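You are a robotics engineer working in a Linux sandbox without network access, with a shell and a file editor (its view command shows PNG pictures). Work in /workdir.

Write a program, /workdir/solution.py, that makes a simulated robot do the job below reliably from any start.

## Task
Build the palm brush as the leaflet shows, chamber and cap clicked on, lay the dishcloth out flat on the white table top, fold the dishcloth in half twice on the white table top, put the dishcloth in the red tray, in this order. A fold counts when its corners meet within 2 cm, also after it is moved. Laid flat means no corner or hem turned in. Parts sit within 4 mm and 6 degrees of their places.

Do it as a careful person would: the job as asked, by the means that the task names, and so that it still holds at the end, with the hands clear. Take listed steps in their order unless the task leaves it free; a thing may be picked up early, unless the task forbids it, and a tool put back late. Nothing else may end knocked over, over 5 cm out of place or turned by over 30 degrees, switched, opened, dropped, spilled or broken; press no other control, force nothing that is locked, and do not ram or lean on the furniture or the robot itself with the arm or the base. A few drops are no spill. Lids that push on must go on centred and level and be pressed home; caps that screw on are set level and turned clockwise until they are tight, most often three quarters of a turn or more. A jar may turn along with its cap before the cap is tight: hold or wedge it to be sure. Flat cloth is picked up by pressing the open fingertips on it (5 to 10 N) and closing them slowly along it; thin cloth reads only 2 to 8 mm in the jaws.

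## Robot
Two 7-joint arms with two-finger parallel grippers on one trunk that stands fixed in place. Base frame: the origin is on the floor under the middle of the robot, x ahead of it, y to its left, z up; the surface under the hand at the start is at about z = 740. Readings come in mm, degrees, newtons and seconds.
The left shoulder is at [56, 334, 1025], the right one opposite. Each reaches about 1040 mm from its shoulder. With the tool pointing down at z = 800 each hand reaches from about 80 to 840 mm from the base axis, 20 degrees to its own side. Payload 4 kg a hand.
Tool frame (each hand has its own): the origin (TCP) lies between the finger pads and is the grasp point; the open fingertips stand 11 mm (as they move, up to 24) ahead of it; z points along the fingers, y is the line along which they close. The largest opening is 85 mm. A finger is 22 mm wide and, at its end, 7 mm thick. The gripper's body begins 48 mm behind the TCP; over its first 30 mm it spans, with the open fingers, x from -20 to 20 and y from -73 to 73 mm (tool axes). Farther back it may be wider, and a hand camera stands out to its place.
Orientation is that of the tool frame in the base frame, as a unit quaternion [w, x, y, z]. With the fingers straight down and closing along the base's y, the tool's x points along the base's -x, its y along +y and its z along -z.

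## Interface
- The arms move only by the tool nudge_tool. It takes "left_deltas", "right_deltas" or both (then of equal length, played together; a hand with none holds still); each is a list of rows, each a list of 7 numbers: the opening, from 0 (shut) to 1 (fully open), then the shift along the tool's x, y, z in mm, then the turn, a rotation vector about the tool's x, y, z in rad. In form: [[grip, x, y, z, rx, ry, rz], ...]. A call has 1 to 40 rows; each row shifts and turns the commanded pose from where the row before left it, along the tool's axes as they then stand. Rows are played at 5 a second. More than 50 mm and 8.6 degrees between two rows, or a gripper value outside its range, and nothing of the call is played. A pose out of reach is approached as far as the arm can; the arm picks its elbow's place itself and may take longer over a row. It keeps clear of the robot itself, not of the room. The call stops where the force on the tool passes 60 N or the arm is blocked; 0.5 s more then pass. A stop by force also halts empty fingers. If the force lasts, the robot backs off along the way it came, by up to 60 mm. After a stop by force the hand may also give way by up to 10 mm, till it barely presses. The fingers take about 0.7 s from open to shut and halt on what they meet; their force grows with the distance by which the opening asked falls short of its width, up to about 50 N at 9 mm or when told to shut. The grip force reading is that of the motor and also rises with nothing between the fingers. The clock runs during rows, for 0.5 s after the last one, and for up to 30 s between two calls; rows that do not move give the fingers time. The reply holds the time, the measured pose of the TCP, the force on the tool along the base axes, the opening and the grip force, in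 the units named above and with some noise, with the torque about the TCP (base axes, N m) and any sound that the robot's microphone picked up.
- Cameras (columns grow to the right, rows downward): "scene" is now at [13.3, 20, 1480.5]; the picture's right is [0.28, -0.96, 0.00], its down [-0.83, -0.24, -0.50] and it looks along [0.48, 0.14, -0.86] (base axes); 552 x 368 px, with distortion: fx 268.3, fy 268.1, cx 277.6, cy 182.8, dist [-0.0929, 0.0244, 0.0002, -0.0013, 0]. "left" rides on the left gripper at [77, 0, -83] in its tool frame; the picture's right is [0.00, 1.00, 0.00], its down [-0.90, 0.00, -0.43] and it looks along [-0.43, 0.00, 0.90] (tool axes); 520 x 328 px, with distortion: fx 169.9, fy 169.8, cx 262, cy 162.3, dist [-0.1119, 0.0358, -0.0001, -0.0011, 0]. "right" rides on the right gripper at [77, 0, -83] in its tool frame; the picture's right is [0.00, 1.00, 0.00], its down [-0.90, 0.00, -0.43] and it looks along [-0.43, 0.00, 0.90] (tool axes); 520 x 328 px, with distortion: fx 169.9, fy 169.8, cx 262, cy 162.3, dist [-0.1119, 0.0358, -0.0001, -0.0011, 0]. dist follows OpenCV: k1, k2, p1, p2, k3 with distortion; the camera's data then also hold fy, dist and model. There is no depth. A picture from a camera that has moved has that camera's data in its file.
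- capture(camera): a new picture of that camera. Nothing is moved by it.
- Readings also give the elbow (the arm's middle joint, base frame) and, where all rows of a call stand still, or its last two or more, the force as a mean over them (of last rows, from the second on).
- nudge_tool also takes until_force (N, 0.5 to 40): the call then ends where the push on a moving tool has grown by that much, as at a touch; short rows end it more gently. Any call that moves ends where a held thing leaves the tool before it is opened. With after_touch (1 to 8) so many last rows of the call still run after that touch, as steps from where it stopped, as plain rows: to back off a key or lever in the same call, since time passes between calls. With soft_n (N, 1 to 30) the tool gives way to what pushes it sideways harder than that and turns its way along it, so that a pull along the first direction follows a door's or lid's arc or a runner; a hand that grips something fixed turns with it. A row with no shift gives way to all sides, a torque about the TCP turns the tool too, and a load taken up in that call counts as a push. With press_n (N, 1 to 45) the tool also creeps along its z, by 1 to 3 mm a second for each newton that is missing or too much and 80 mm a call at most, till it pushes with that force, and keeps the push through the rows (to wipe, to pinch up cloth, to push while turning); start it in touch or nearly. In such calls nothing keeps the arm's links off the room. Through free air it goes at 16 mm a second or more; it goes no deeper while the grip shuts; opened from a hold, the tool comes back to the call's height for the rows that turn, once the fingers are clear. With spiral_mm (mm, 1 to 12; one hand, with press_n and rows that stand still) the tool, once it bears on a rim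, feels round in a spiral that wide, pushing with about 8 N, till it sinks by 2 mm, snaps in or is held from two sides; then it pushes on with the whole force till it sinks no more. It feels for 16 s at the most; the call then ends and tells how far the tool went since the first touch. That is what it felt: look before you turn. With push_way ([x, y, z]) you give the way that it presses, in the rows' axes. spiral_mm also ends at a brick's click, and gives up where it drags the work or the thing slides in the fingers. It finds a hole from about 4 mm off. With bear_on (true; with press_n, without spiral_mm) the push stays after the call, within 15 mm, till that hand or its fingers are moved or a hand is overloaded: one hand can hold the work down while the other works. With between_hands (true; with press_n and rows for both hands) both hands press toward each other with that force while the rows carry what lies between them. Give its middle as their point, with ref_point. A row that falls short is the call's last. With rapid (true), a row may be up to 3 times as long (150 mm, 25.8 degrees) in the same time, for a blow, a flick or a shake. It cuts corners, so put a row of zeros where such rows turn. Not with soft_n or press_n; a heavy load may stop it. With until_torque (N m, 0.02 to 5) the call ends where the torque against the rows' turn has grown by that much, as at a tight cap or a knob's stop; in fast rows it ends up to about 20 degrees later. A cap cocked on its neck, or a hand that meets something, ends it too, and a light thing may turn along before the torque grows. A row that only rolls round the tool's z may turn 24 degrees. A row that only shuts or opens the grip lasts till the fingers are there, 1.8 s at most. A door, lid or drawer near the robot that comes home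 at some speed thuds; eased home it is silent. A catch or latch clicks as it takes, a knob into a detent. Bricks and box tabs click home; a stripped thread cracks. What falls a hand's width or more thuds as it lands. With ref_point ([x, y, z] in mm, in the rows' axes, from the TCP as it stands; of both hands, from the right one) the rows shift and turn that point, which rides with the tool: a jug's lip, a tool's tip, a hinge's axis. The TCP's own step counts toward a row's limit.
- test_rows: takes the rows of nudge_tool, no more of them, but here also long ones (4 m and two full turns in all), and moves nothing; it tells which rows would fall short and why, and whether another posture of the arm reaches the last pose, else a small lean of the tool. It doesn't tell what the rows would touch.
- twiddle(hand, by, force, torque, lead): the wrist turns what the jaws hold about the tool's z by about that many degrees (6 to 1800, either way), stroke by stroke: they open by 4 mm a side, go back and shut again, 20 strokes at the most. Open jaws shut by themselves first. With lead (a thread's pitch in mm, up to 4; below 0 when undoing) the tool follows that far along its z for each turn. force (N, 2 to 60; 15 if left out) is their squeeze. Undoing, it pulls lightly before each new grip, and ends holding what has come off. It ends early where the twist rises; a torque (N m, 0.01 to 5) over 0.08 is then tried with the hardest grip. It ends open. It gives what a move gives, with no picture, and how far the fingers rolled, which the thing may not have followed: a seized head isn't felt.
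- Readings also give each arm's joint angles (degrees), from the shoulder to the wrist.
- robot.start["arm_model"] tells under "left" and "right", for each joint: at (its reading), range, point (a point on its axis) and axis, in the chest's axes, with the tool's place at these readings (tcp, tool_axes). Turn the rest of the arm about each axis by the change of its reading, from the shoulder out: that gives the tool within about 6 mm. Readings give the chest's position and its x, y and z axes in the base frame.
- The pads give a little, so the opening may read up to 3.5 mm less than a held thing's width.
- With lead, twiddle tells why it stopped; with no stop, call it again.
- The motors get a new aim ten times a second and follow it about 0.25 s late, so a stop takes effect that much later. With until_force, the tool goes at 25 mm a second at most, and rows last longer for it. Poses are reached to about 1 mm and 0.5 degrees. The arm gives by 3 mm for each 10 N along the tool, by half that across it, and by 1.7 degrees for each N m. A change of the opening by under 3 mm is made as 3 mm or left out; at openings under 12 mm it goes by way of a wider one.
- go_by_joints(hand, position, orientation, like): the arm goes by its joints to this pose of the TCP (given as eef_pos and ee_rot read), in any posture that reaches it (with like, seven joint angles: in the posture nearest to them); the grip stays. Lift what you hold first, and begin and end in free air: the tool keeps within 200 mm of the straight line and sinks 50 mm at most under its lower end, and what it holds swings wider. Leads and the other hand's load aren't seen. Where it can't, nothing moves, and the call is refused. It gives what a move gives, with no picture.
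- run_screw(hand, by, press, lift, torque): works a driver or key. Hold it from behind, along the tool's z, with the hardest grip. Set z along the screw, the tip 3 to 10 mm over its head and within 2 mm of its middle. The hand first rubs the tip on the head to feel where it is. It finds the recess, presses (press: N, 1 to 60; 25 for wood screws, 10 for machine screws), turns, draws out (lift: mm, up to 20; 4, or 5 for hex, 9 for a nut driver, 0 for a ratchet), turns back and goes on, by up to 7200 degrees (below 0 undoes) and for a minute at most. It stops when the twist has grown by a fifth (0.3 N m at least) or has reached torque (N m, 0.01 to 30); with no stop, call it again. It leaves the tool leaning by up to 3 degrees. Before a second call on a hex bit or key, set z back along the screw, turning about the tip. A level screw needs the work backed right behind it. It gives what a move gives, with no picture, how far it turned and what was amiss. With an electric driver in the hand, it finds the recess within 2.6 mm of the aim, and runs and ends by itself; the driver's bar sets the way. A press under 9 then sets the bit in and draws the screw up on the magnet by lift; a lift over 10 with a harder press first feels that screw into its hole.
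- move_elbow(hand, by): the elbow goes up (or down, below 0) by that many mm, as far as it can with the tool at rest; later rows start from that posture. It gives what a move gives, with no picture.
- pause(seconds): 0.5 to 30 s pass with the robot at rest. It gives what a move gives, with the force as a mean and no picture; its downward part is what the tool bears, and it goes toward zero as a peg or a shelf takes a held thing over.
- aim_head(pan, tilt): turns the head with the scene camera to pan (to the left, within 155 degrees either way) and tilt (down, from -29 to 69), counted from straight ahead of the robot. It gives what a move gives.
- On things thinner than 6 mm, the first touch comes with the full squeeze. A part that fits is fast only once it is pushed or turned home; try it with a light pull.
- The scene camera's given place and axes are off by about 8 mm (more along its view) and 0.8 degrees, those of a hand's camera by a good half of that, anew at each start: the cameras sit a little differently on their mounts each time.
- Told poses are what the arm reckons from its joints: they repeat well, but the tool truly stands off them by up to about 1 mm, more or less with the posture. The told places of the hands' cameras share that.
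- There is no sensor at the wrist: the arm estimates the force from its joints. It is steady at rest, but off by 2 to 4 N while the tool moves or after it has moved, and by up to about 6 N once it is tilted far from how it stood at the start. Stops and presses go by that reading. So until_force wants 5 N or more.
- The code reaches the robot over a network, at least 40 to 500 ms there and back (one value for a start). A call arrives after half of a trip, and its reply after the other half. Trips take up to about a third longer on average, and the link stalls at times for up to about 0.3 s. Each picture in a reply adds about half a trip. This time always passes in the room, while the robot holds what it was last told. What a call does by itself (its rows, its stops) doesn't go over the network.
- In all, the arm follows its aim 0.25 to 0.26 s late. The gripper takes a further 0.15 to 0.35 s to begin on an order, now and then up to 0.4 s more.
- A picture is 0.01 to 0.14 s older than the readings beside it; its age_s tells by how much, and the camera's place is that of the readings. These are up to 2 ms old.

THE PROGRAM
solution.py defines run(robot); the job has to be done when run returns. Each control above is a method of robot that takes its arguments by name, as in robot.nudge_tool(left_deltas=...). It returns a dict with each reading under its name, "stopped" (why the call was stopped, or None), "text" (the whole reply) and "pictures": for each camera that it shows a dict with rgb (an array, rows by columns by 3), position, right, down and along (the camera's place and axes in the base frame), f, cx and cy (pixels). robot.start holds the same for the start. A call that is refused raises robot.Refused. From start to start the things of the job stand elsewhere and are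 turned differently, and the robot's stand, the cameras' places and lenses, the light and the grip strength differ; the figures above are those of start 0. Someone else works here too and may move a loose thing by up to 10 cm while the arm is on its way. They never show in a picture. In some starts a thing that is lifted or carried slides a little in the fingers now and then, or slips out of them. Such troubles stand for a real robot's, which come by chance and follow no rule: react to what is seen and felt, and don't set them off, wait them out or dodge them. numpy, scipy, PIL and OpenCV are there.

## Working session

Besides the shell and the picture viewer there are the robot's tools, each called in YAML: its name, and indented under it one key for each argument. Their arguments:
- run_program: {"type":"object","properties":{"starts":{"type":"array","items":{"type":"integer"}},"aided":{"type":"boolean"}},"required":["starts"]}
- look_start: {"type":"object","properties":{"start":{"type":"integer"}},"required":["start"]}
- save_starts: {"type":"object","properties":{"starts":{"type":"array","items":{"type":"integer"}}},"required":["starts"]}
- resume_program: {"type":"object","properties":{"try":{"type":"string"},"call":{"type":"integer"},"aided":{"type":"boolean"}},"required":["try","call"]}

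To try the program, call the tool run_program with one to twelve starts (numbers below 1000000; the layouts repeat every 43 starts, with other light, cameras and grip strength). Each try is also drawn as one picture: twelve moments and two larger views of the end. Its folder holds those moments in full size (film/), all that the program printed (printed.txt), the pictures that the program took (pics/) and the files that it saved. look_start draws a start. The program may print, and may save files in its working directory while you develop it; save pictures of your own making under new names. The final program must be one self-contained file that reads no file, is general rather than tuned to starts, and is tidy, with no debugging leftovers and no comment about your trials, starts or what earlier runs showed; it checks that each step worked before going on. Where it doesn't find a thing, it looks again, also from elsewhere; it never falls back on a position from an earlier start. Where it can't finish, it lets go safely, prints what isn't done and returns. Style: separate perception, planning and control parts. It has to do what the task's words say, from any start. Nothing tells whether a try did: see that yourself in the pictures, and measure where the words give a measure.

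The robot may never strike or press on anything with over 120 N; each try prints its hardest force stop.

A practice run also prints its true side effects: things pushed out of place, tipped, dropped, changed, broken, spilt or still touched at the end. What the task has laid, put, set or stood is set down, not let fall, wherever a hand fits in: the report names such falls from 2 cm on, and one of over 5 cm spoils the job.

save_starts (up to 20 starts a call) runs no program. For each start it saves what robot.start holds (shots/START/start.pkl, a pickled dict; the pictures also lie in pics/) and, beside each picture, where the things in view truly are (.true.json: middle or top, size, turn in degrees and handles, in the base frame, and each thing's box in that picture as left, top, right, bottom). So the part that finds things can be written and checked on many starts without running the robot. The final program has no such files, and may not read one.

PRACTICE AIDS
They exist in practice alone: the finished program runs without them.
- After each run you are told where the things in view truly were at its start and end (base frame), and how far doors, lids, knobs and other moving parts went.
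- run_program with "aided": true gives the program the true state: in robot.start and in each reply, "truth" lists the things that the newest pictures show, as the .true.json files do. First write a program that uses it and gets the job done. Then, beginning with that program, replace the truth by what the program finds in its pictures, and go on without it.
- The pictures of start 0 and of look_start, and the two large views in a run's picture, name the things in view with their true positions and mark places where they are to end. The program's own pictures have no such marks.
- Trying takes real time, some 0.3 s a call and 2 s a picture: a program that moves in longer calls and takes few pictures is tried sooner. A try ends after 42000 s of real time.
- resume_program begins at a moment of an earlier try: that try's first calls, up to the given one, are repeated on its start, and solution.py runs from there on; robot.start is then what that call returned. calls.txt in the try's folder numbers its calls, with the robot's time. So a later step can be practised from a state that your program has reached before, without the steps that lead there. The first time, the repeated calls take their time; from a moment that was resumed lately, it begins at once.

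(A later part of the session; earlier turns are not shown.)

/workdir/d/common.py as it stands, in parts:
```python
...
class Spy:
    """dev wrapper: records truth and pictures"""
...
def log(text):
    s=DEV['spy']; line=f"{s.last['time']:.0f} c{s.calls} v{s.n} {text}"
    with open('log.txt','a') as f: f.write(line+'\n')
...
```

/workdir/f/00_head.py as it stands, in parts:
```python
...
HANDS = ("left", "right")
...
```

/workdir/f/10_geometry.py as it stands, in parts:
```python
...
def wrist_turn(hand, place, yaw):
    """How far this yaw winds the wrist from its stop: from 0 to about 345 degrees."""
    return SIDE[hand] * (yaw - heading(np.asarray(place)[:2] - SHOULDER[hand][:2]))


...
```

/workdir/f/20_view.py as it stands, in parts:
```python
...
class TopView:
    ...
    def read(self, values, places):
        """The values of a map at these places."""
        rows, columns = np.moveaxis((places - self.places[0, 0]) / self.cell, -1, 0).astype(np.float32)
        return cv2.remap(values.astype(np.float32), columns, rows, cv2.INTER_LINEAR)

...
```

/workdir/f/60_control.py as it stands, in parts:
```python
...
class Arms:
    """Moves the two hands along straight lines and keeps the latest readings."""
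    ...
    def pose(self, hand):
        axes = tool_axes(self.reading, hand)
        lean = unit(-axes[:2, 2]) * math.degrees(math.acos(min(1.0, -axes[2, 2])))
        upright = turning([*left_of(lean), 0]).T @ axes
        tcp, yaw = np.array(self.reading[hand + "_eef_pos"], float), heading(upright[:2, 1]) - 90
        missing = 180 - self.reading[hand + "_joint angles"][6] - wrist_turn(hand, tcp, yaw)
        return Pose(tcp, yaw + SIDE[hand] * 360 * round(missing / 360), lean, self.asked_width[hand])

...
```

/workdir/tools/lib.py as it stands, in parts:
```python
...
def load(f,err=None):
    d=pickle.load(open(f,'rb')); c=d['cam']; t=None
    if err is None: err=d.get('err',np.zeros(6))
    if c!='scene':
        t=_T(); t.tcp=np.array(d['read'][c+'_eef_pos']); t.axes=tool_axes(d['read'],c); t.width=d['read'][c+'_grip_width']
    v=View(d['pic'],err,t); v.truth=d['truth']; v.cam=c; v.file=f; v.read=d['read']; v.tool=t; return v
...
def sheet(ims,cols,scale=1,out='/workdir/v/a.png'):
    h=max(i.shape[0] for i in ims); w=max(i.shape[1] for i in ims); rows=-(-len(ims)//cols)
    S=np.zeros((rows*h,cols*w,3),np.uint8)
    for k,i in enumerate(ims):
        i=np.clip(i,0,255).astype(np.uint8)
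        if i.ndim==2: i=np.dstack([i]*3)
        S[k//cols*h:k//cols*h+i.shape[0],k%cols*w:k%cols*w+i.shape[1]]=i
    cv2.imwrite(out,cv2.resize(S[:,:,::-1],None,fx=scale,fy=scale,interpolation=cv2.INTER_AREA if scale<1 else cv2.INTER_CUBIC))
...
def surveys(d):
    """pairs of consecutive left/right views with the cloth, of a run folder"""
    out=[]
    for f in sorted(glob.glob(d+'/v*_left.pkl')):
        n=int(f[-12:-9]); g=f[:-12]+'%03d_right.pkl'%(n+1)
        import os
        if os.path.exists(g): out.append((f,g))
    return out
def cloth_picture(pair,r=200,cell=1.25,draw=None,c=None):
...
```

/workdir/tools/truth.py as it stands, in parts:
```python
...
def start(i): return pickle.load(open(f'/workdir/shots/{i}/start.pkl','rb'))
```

```bash
cd /workdir && for s in 16 29 25 36 31 8; do echo == $s; grep -v span runs/064_start$s/log.txt | cut -c1-230; done; cat > /tmp/p.py <<'E'
exec(open('/workdir/tools/lib.py').read())
ims=[]
for s in (16,29,25,36,31,8):
    ps=surveys(f'/workdir/runs/064_start{s}')[-3:]
    for p in ps: ims.append(cloth_picture(p,220,1.5,outline_draw))
sheet(ims,6)
E
python /tmp/p.py
```

```text
== 16
55 c25 v13 Table(front=210.0, right=-495.0)
55 c25 v13 heap open 0.34 top 63 [[555, -193, 1], [529, -290, 1], [643, -319, 1], [662, -128, 1]] sides [125, 100, 117, 191]
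73 c32 v15 survey open 0.44 top 48 [[418, -183, 2], [397, -303, 1], [532, -393, 1], [559, -144, 2]] sides [146, 121, 162, 250]
85 c36 v15 pinch | l c3 [ 9  8 -2] w2.3 f38 lean1 | r c2 [ 3 -5 -2] w0.0 f31 lean0
87 c37 v15 TROUBLE the right hand holds too little of the cloth
92 c41 v17 survey open 0.51 top 46 [[407, -162, 1], [405, -301, 1], [548, -377, 1], [524, -159, 30]] sides [120, 139, 161, 221]
124 c49 v17 pinch | l c0 [24 25 -2] w6.4 f9 lean1 | r c2 [ 2 -8 -2] w1.6 f39 lean1
144 c58 v17 TROUBLE the right hand holds too little of the cloth
152 c62 v19 survey open 0.41 top 30 [[372, -51, 14], [469, -229, 1], [377, -372, 11], [544, -156, 1]] sides [201, 203, 170, 273]
== 29
28 c13 v5   by joints [-74.9, 25.2, -53.4, 86.1, 20.1, 78.9, 50.3]
53 c26 v13 Table(front=207.0, right=-543.0)
53 c26 v13 heap open 0.29 top 57 [[470, -266, 1], [529, -352, 1], [639, -289, 5], [550, -158, 1]] sides [134, 104, 126, 158]
70 c33 v15 survey open 0.33 top 53 [[361, -298, 1], [437, -354, 1], [573, -267, 1], [475, -161, 1]] sides [178, 94, 161, 144]
93 c39 v15 pinch | l c2 [12 13 -4] w1.7 f41 lean12 | r c1 [-21 -36  -7] w2.4 f41 lean1
99 c41 v15   ! ['stopped in row 15 (right hand): the arm was blocked; the commanded pose is now the measured one']
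99 c41 v15 TROUBLE a move ended early (stopped in row 15 (right hand): the arm was blocked; the commanded pose is now the measured one)
111 c48 v19 survey open 0.4 top 49 [[205, -278, 1], [350, -386, 1], [321, -184, 49], [224, -145, 1]] sides [134, 180, 209, 115]
126 c52 v19 pinch | l c2 [-28  -7   0] w10.1 f27 lean1 | r c1 [ 6 -9 -2] w2.4 f41 lean0
148 c66 v19 lay_down | l c2 [-17 -34  32] w1.7 f8 lean0 | r c1 [ 8 -6 -4] w2.4 f41 lean0
152 c68 v19 unpinch | l c2 [ 59 -27 -37] w32.4 f0 lean0 | r c1 [ 16 -13 -37] w32.4 f0 lean0
159 c71 v21 survey open 0.98 top 11 [[345, -341, 1], [633, -379, 2], [677, -101, 1], [394, -50, 1]] sides [295, 290, 281, 287]
== 25
46 c25 v13 Table(front=204.0, right=-561.0)
46 c25 v13 heap open 0.28 top 58 [[509, -242, 1], [536, -343, 6], [641, -319, 1], [569, -166, 1]] sides [96, 104, 107, 169]
62 c32 v15 survey open 0.3 top 54 [[382, -249, 1], [403, -350, 10], [511, -326, 1], [454, -161, 1]] sides [113, 103, 111, 174]
84 c38 v15 pinch | l c3 [ 4 13 -1] w1.9 f43 lean1 | r c0 [19 34 -5] w2.4 f41 lean0
100 c46 v15 lay_down | l c3 [-1 11 -7] w1.9 f44 lean0 | r c0 [-26  36  -9] w2.4 f41 lean0
104 c48 v15 unpinch | l c3 [ -4   6 -37] w38.4 f0 lean0 | r c0 [-32  53 -41] w38.4 f0 lean0
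109 c51 v17 survey open 0.73 top 33 [[332, -308, 1], [515, -411, 1], [642, -189, 5], [363, -103, 1]] sides [207, 209, 255, 291]
119 c55 v17 pinch | l c2 [ 6 12 -2] w1.7 f44 lean9 | r c1 [  8 -11  -2] w1.9 f44 lean1
136 c62 v17 lay_down | l c2 [-4 18 -5] w1.7 f44 lean0 | r c1 [ 21 -18  -8] w1.9 f44 lean0
139 c64 v17 unpinch | l c2 [ 17  23 -37] w38.4 f0 lean0 | r c1 [ 27 -16 -37] w38.4 f0 lean0
142 c67 v19 survey open 0.98 top 10 [[353, -384, 1], [648, -377, 1], [637, -84, 1], [348, -95, 1]] sides [289, 295, 293, 289]
== 36
48 c25 v13 Table(front=201.0, right=-558.0)
48 c25 v13 heap open 0.39 top 60 [[531, -246, 1], [541, -351, 1], [665, -371, 1], [682, -178, 1]] sides [165, 105, 125, 193]
64 c32 v15 survey open 0.5 top 44 [[426, -223, 1], [408, -353, 1], [505, -469, 1], [584, -204, 1]] sides [159, 131, 151, 276]
76 c36 v15 pinch | l c3 [ 2  7 -3] w2.3 f49 lean5 | r c2 [ 0 -5 -2] w1.2 f49 lean1
84 c41 v15   ! ['stopped in row 1 (right hand): the held thing left the tool; the commanded pose is now the measured one']
93 c46 v15 TROUBLE the right hand holds too little of the cloth
100 c53 v19 survey open 0.61 top 40 [[434, -58, 5], [397, -154, 1], [493, -157, 1], [630, -126, 1]] sides [207, 102, 96, 140]
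119 c59 v19 pinch | l c3 [-2 23 -1] w2.1 f49 lean4 | r c1 [ 2 90 -2] w2.8 f34 lean1
136 c68 v19 lay_down | l c3 [-17  19  -2] w2.1 f48 lean2 | r c1 [-60  -2  -7] w2.8 f34 lean0
140 c70 v19 unpinch | l c3 [ -4  11 -37] w38.0 f0 lean3 | r c1 [-69   7 -41] w38.4 f0 lean0
142 c73 v21 survey open 0.66 top 28 [[375, -274, 1], [551, -417, 1], [549, -301, 1], [618, -123, 1]] sides [286, 226, 116, 190]
== 31
29 c13 v5   by joints [-79.4, 29.2, -64.2, 85.4, 26.5, 81.9, 44.4]
56 c26 v13 Table(front=210.0, right=-549.0)
56 c26 v13 heap open 0.3 top 58 [[537, -261, 1], [533, -343, 1], [664, -354, 1], [664, -174, 1]] sides [153, 82, 131, 180]
74 c33 v15 survey open 0.37 top 49 [[417, -269, 1], [407, -350, 3], [556, -373, 1], [564, -193, 1]] sides [165, 81, 150, 180]
96 c39 v15 pinch | l c3 [16 -1 -2] w2.0 f44 lean2 | r c2 [ 5 -8 -2] w1.3 f45 lean0
110 c48 v15   ! ['stopped in row 6 (right hand): the held thing left the tool; the commanded pose is now the measured one']
110 c48 v15 TROUBLE a move ended early (stopped in row 6 (right hand): the held thing left the tool; the commanded pose is now the measured one)
119 c52 v17 survey open 0.22 top 59 [[341, -68, 1], [255, -205, 6], [319, -150, 20], [254, -110, 1]] sides [96, 161, 85, 78]
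148 c60 v17 pinch | l c3 [-35  -8  15] w2.6 f36 lean2 | r c2 [-84 -18  12] w5.6 f32 lean1
155 c63 v17   ! ['stopped in row 2 (right hand): the arm was blocked; the commanded pose is now the measured one']
155 c63 v17 TROUBLE a move ended early (stopped in row 2 (right hand): the arm was blocked; the commanded pose is now the measured one)
164 c70 v21 survey open 0.29 top 59 [[377, -273, 1], [210, -445, 10], [294, -421, 8], [209, -338, -14]] sides [180, 239, 87, 120]
== 8
51 c25 v13 Table(front=213.0, right=-549.0)
51 c25 v13 heap open 0.25 top 55 [[532, -222, 1], [527, -336, 6], [654, -329, 1], [658, -180, 14]] sides [133, 114, 127, 149]
67 c32 v15 survey open 0.31 top 54 [[394, -213, 1], [391, -343, 2], [526, -378, 1], [568, -223, 21]] sides [175, 130, 139, 161]
78 c36 v15 pinch | l c0 [10 32  6] w11.2 f33 lean1 | r c2 [14 -8 -1] w0.8 f39 lean1
81 c38 v15   ! ['stopped in row 5 (right hand): the held thing left the tool; the commanded pose is now the measured one']
81 c38 v15 TROUBLE a move ended early (stopped in row 5 (right hand): the held thing left the tool; the commanded pose is now the measured one)
86 c42 v17 survey open 0.53 top 49 [[334, -128, 1], [334, -299, 2], [547, -401, 4], [526, -163, 1]] sides [195, 171, 236, 238]
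105 c46 v17 pinch | l c3 [15  7 -1] w2.0 f40 lean0 | r c2 [ 4 -8 -1] w0.0 f32 lean0
107 c47 v17 TROUBLE the right hand holds too little of the cloth
116 c51 v19 survey open 0.69 top 37 [[320, -123, 1], [334, -299, 2], [548, -401, 3], [533, -153, 2]] sides [215, 176, 237, 248]
```

View /workdir/v/a.png

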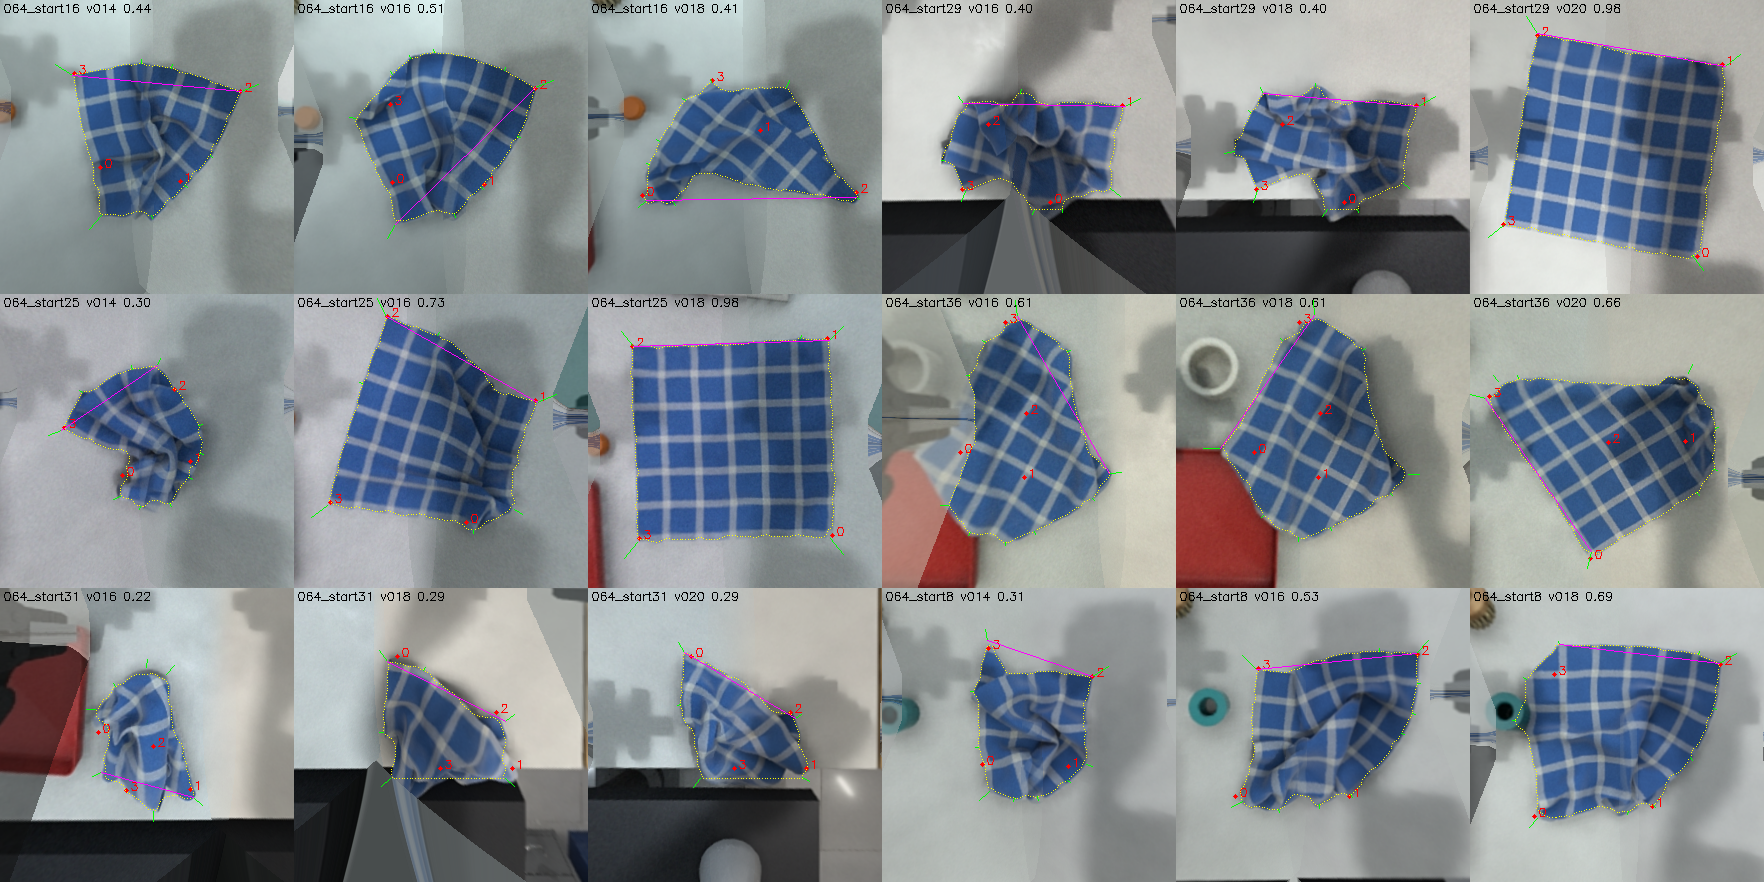

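```bash
cd /workdir; sed -n 38,44p runs/064_start29/calls.txt | cut -c1-600; sed -n 59,66p runs/064_start31/calls.txt | cut -c1-600; ls runs/064_start29; python - <<'E'
import pickle,glob
for f in sorted(glob.glob('/workdir/runs/064_start29/v01[5-9]*.pkl'))+sorted(glob.glob('/workdir/runs/064_start31/v01[5-9]*.pkl')):
    r=pickle.load(open(f,'rb'))['read']; print(f[-30:],r['left_joint angles'],r['right_joint angles'])
E
```

```text
38 91.5 s nudge_tool
39 92.8 s nudge_tool
40 94.7 s nudge_tool
41 98.8 s nudge_tool
42 101.3 s nudge_tool
43 108.3 s nudge_tool
44 108.5 s capture
59 146.2 s nudge_tool
60 147.7 s nudge_tool
61 149.8 s nudge_tool
62 154.0 s nudge_tool
63 155.4 s nudge_tool
64 158.3 s nudge_tool
65 160.9 s nudge_tool
66 161.2 s capture
calls.txt
film
film.png
log.txt
pics
printed.txt
solution.py
v001_scene.pkl
v002_left.pkl
v003_left.pkl
v004_left.pkl
v005_left.pkl
v006_scene.pkl
v007_scene.pkl
v008_right.pkl
v009_right.pkl
v010_right.pkl
v011_right.pkl
v012_scene.pkl
v013_scene.pkl
v014_left.pkl
v015_right.pkl
v016_left.pkl
v017_right.pkl
v018_left.pkl
v019_right.pkl
v020_left.pkl
v021_right.pkl
uns/064_start29/v015_right.pkl [37.8, 51.6, -26.2, 59.0, 21.1, 73.7, 29.2] [-31.7, 27.3, -25.8, 104.6, 14.6, 51.4, 89.2]
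runs/064_start29/v016_left.pkl [30.7, 48.7, -27.1, 65.2, 21.7, 72.2, 33.5] [4.6, 26.8, 14.1, 102.2, -7.7, 51.9, 102.3]
uns/064_start29/v017_right.pkl [30.7, 48.7, -27.1, 65.2, 21.7, 72.2, 33.5] [4.6, 26.8, 14.1, 102.2, -7.7, 51.9, 102.3]
runs/064_start29/v018_left.pkl [44.7, 34.7, -29.5, 86.6, 18.2, 63.4, 12.2] [-1.7, 0.2, 16.4, 132.4, 0.0, 47.3, 108.2]
uns/064_start29/v019_right.pkl [44.7, 34.7, -29.5, 86.6, 18.2, 63.4, 12.2] [-1.7, 0.2, 16.4, 132.4, 0.0, 47.3, 108.2]
uns/064_start31/v015_right.pkl [37.3, 54.3, -24.8, 52.0, 20.5, 77.2, 32.7] [-45.9, 40.0, -55.0, 98.2, 36.7, 62.0, 68.9]
runs/064_start31/v016_left.pkl [34.0, 51.3, -26.1, 58.8, 20.7, 74.3, 32.6] [-24.3, 29.2, -22.6, 100.5, 13.4, 53.3, 86.5]
uns/064_start31/v017_right.pkl [34.0, 51.3, -26.1, 58.8, 20.7, 74.3, 32.6] [-24.3, 29.2, -22.6, 100.5, 13.4, 53.3, 86.5]
runs/064_start31/v018_left.pkl [35.4, 50.0, -20.9, 60.1, 17.8, 73.6, 34.4] [-11.6, 27.4, -3.7, 100.9, 3.6, 52.1, 96.5]
uns/064_start31/v019_right.pkl [35.4, 50.0, -20.9, 60.1, 17.8, 73.6, 34.4] [-11.6, 27.4, -3.7, 100.9, 3.6, 52.1, 96.5]
```

View /workdir/runs/064_start29/film.png

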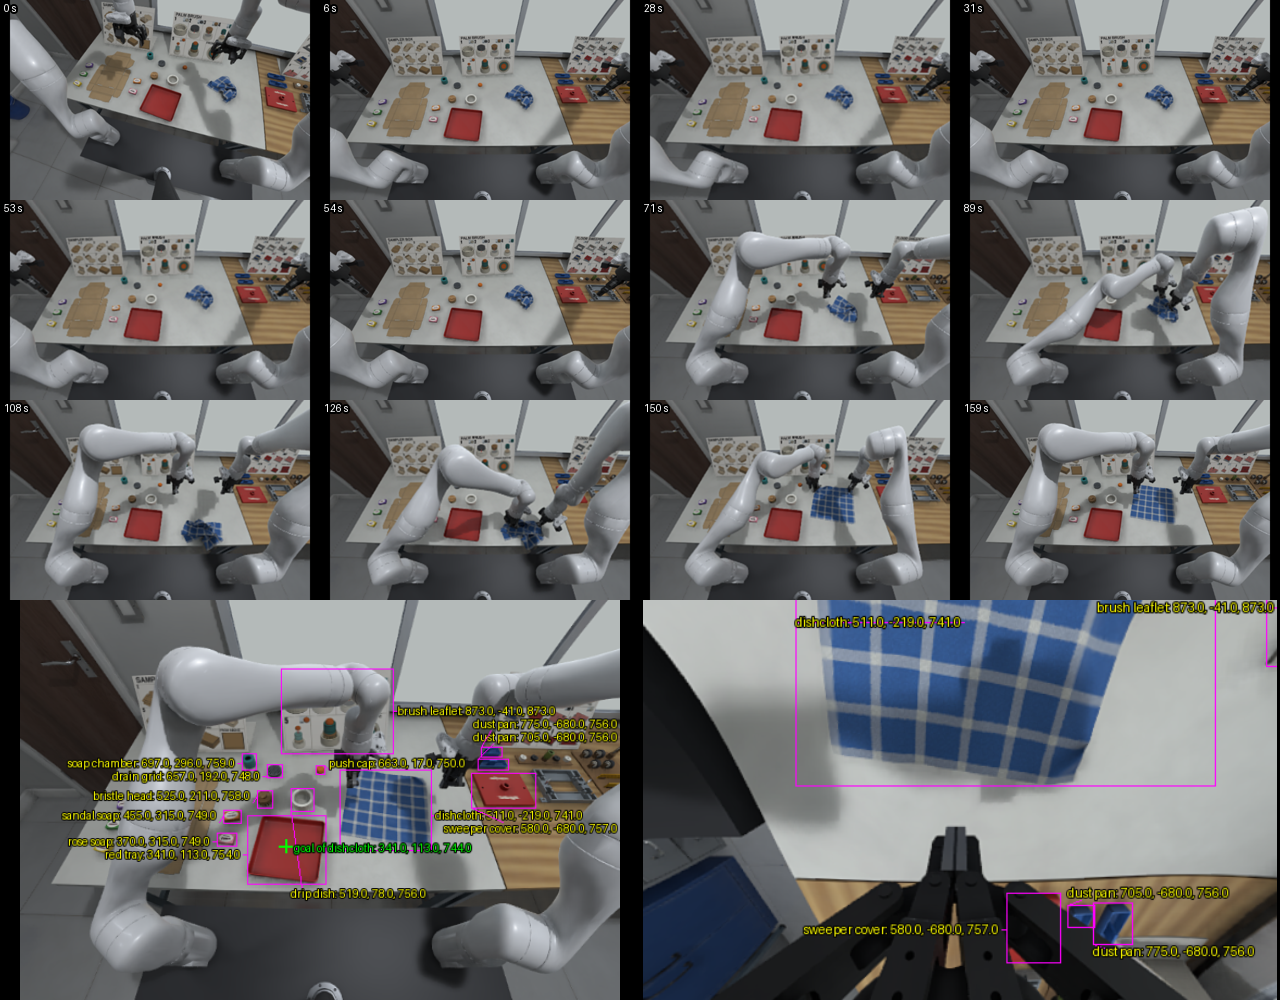

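```bash
cd /workdir && cat > d/probe.py <<'E'
def run(robot):
    robot=Spy(robot); A=Arms(robot)
    log(robot.start['text'])
    for h in HANDS: log(f"{h} {A.pose(h)} {A.reading[h+'_joint angles']} turn {wrist_turn(h,A.pose(h).tcp,A.pose(h).yaw)}")
E
./mk probe
```

```text
(no output)
```

resume_program:
  try: "064_start29"
  call: 41
  aided: true

```text
start 29: the program ran to its end; ended at 99 s after 0 calls; force stops 0; side effects: dish cloth is still touched; picture: runs/065_start29/film.png
truly, at the start (base frame, mm): drip dish middle [519.0, 78.0, 756.0], turned -76.0 degrees; drain grid middle [657.0, 192.0, 748.0], turned 64.0 degrees; bristle head middle [525.0, 211.0, 758.0], turned -78.0 degrees; soap chamber middle [697.0, 296.0, 759.0], turned -105.0 degrees; push cap middle [663.0, 17.0, 750.0], turned 42.0 degrees; dishcloth middle [545.0, -290.0, 758.0], its own corners [[470.0, -266.0, 741.0], [529.0, -352.0, 741.0], [639.0, -289.0, 745.0], [550.0, -158.0, 741.0]], 29% lying open; white table top top [610.0, 150.0, 740.0], turned 90.0 degrees; set tray top [341.0, 113.0, 744.0], turned -96.0 degrees; sandal soap middle [455.0, 315.0, 749.0], turned -81.0 degrees; rose soap middle [370.0, 315.0, 749.0], turned -95.0 degrees; sampler box right side middle [422.0, 414.0, 741.0], turned to -0.0 degrees (shut 90.0, open 0.0); sampler box right back ear middle [511.0, 414.0, 741.0], turned to 0.0 degrees (shut 90.0, open 0.0); sampler box right front ear middle [332.0, 414.0, 741.0], turned to -0.0 degrees (shut 90.0, open 0.0); sampler box right lid wing middle [598.0, 425.0, 741.0], turned to 0.0 degrees (shut 90.0, open 0.0); red tray middle [341.0, 113.0, 754.0], turned -96.0 degrees; sampler box middle [422.0, 520.0, 741.0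], turned -90.0 degrees
truly, at the end (base frame, mm): drip dish middle [519.0, 78.0, 756.0], turned -76.0 degrees; drain grid middle [657.0, 192.0, 748.0], turned 64.0 degrees; bristle head middle [525.0, 211.0, 758.0], turned -78.0 degrees; soap chamber middle [697.0, 296.0, 759.0], turned -105.0 degrees; push cap middle [663.0, 17.0, 750.0], turned 42.0 degrees; dishcloth middle [271.0, -265.0, 987.0], its own corners [[218.0, -265.0, 910.0], [297.0, -346.0, 929.0], [308.0, -146.0, 1038.0], [272.0, -254.0, 844.0]], 20% lying open; white table top top [610.0, 150.0, 740.0], turned 90.0 degrees; set tray top [341.0, 113.0, 744.0], turned -96.0 degrees; red tray middle [341.0, 113.0, 754.0], turned -96.0 degrees
truly, parts that move: sampler box right side turns from 90 (shut) to 0 (open) degrees: -0 at the start, -0 to -0 on the way, -0 at the end; sampler box right back ear turns from 90 (shut) to 0 (open) degrees: 0 at the start, 0 to 0 on the way, 0 at the end; sampler box right front ear turns from 90 (shut) to 0 (open) degrees: -0 at the start, -0 to -0 on the way, -0 at the end; sampler box right lid wing turns from 90 (shut) to 0 (open) degrees: 0 at the start, 0 to 0 on the way, 0 at the end; sampler box left side turns from 90 (shut) to 0 (open) degrees: -0 at the start, -0 to -0 on the way, -0 at the end; sampler box left front ear turns from 90 (shut) to 0 (open) degrees: -0 at the start, -0 to -0 on the way, -0 at the end; sampler box front wall turns from 90 (shut) to 0 (open) degrees: -0 at the start, -0 to -0 on the way, -0 at the end; sampler box wall top turns from 90 (shut) to 0 (open) degrees: -0 at the start, -0 to -0 on the way, -0 at the end
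```

```bash
cd /workdir && cat runs/065*/log.txt | cut -c1-700
```

```text
99 c0 v0 time: 98.8
left_eef_pos: [307.7, -161.3, 1070.6]
left_ee_rot: [0.051, 0.922, -0.383, 0.038]
left_wrist_force: [0.5, -7.8, -0.1]
left_wrist_torque: [-0.28, -0.05, 0.02]
left_grip_width: 1.7
left_grasp_force: 41.0
left_joint angles: [50.2, 29.8, -22.1, 64.7, 10.1, 80.0, -24.9]
left_elbow: [197.2, 174.0, 1391.1]
right_eef_pos: [294.6, -274.8, 1065.4]
right_ee_rot: [0.016, -0.385, 0.921, 0.055]
right_wrist_force: [-1.7, 8.7, -0.2]
right_wrist_torque: [0.08, -0.08, 0.12]
right_grip_width: 2.4
right_grasp_force: 40.6
right_joint angles: [36.1, -11.2, 25.3, 112.3, -1.8, 77.4, -145.5]
right_elbow: [0.0, -380.9, 1438.0]
left joints allow a turn about the tool's z of: [220.0, -170.0]
right joints allow a turn about the tool's z of: [30.0, -360.0]
chest position: [-0.3, 0.1, 1024.7]
chest axes: [[1.0, 0.0, 0.0001], [0.0, 1.0, 0.0], [-0.0001, 0.0, 1.0]]
head pan, tilt: [0.0, 55.9]
stops so far: 1
stopped in row 15 (right hand): the arm was blocked; the commanded pose is now the measured one
99 c0 v0 left Pose(tcp=array([ 307.7, -161.3, 1070.6]), yaw=134.8838760214908, lean=array([-1.8,  7.1]), width=1.7) [50.2, 29.8, -22.1, 64.7, 10.1, 80.0, -24.9] turn 198.1278861901117
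99 c0 v0 right Pose(tcp=array([ 294.6, -274.8, 1065.4]), yaw=-314.6278147891412, lean=array([ 0.7, -6.5]), width=2.4) [36.1, -11.2, 25.3, 112.3, -1.8, 77.4, -145.5] turn 327.8683347043284
```

```bash
cd /workdir; ls -t src | head -12; cat src/base.py | sed -n 1,200p | cut -c1-220 | grep -n "def " ; cat src/exp34.py | cut -c1-240; grep -l fold2g src/*
```

```text
exp39.py
base.py
exp40.py
exp38.py
exp37.py
exp36.py
exp35.py
exp34.py
exp33.py
exp32.py
exp31.py
exp30.py
5:def quat2R(q): return Rot.from_quat([q[1],q[2],q[3],q[0]]).as_matrix()
6:def R2quat(R):
9:def Rz(d): return Rot.from_euler('z',d,degrees=True).as_matrix()
10:def Ry(d): return Rot.from_euler('y',d,degrees=True).as_matrix()
11:def Rx(d): return Rot.from_euler('x',d,degrees=True).as_matrix()
12:def down(yaw=0,pitch=0,roll=0): return Rz(yaw)@DOWN@Ry(pitch)@Rx(roll)
15:    def __init__(s,robot):
17:    def pose(s,h): return np.array(s.last[h+'_eef_pos'],float),quat2R(s.last[h+'_ee_rot'])
18:    def rows(s,h,way,step=40,turn=7.5):
32:    def play(s,h,rows,**kw):
37:    def go(s,h,p=None,R=None,g=None,step=40,**kw):
39:    def cap(s,c,name=None):
45:def T(r):
49:def st(b,h,tag=''):
51:def reach(w): return math.sqrt(57.15**2-(w/2-5.8)**2)-33.05
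52:def rows2(b,way,step=30,turn=6):
71:def go2(b,way,step=30,turn=6,**kw):
80:def cl(b,tag=''):
84:def pinch(b,h,xy,R,w0=40,f=7,n=10,z0=790,zt=740):
91:def corners(b): return np.array(T(b.last)['dishcloth']['own_corners'])
92:def unit(v): v=np.array(v,float); return v/np.linalg.norm(v)
93:def ang(v): return math.degrees(math.atan2(v[1],v[0]))
94:def yaw_for(closing,lo=-180):
97:def wipe(b,h,xy,d,dist,R,f=3,g=0.15):
103:def pinch2(b,h,xy,R,w0=30,f=7,ws=None,shift=0,z0=780,zt=740,quiet=False):
115:def rel(b,h,k,d):
118:def sides(b):
121:def leaned(h,xy,yaw,lim=700):
125:def tcp_for(tip,R,w=0): return np.array(tip,float)-R[:,2]*reach(w)
126:def pinch3(b,h,tip,R,w0,press=1.8,z0=755,rows=None):
138:def tipof(b,h,w=0):
140:def lean_for(h,xy,d,lim=705):
149:def diag(c,k): return unit(unit(c[k]-c[(k+1)%4])+unit(c[k]-c[k-1]))
150:def tips(d):
152:def gap(b,i,j): c=corners(b); return [int(x) for x in c[i]-c[j]]
153:def pinch3(b,h,tip,R,w0,press=1.5,z0=752):
164:def lean_for(h,xy,d,lim=705):
173:def startno():
176:def rolled(R,d,deg):
179:def pinch4(b,h,tip,R,w0,mode,z0=756):
196:def pinch5(b,G,w0=40,f=8,z0=748):
def run(robot):
    b=Bot(robot); b.cap('scene')
    c=corners(b)[:,:2]; v=unit(c[0]+c[3]-c[1]-c[2]); m=c.mean(0); th=ang(v); s=296-24
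    go2(b,tips({'left':([m[0],m[1]+150,860],down(20)),'right':([m[0],m[1]-150,860],down(-90))}),turn=8); spin(b,{'left':270,'right':-270})
    go2(b,tips(bar(m,790,th,s)))
    print(pinch9(b,pin(bar(m,0,th,s)),40,8)); show(b,'pinched')
    f=dirv(95); S=np.array([460.,-185])
    go2(b,tips(bar(m,895,th,s)),step=20); show(b,'up')
    go2(b,[tips(bar((m+S-f*180)/2,900,50,s,dirv(140))),tips(bar(S-f*185,895,5,s,f))],step=25); show(b,'turned'); b.cap('scene')
    go2(b,[tips(bar(S-f*t,z,5,s,f,l)) for t,z,l in((150,872,5),(25,772,18),(0,749,25))],step=15)
    go2(b,{h:(None,None,26/85) for h in H})
    go2(b,[tips(bar(S+f*t,z,5,s,f,l)) for t,z,l in((20,762,25),(20,810,10))],step=12); show(b,'fold1'); print(gap(b,0,3),gap(b,1,2))
    c=corners(b)[:,:2]; e=unit(c[0]+c[3]-c[1]-c[2]); n=np.array([-e[1],e[0]]); th=ang(n); m=c.mean(0)+n*72; s=120
    go2(b,[tips(bar(m,850,50,250,dirv(140))),tips(bar(m,820,th,s,pitch=(6,0)))],turn=8); b.cap('left'); b.cap('right')
    print(pinch9(b,pin(bar(m+n*1.5,0,th,s+3,pitch=(4,0))),40,10)); show(b,'pinched')
    s+=3; pt=(4,0)
    go2(b,tips(bar(m,895,th,s,pitch=pt)),step=20); show(b,'up'); b.cap('right')
    f=dirv(0); S=np.array([480.,m[1]])
    go2(b,tips(bar(S-f*190,895,90,s,pitch=pt)),step=25); show(b,'shift')
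    go2(b,[tips(bar(S-f*t,z,90,s,f,l,pt)) for t,z,l in((150,872,0),(25,774,8),(0,751,12))],step=15); show(b,'laid')
    go2(b,{h:(None,None,26/85) for h in H})
    go2(b,[tips(bar(S+f*t,z,90,s,f,l,pt)) for t,z,l in((10,770,12),(-30,830,0))],step=12); show(b,'fold2'); print(spread(b))
    b.cap('scene'); b.cap('left'); b.cap('right')
src/base.py
src/exp39.py
```

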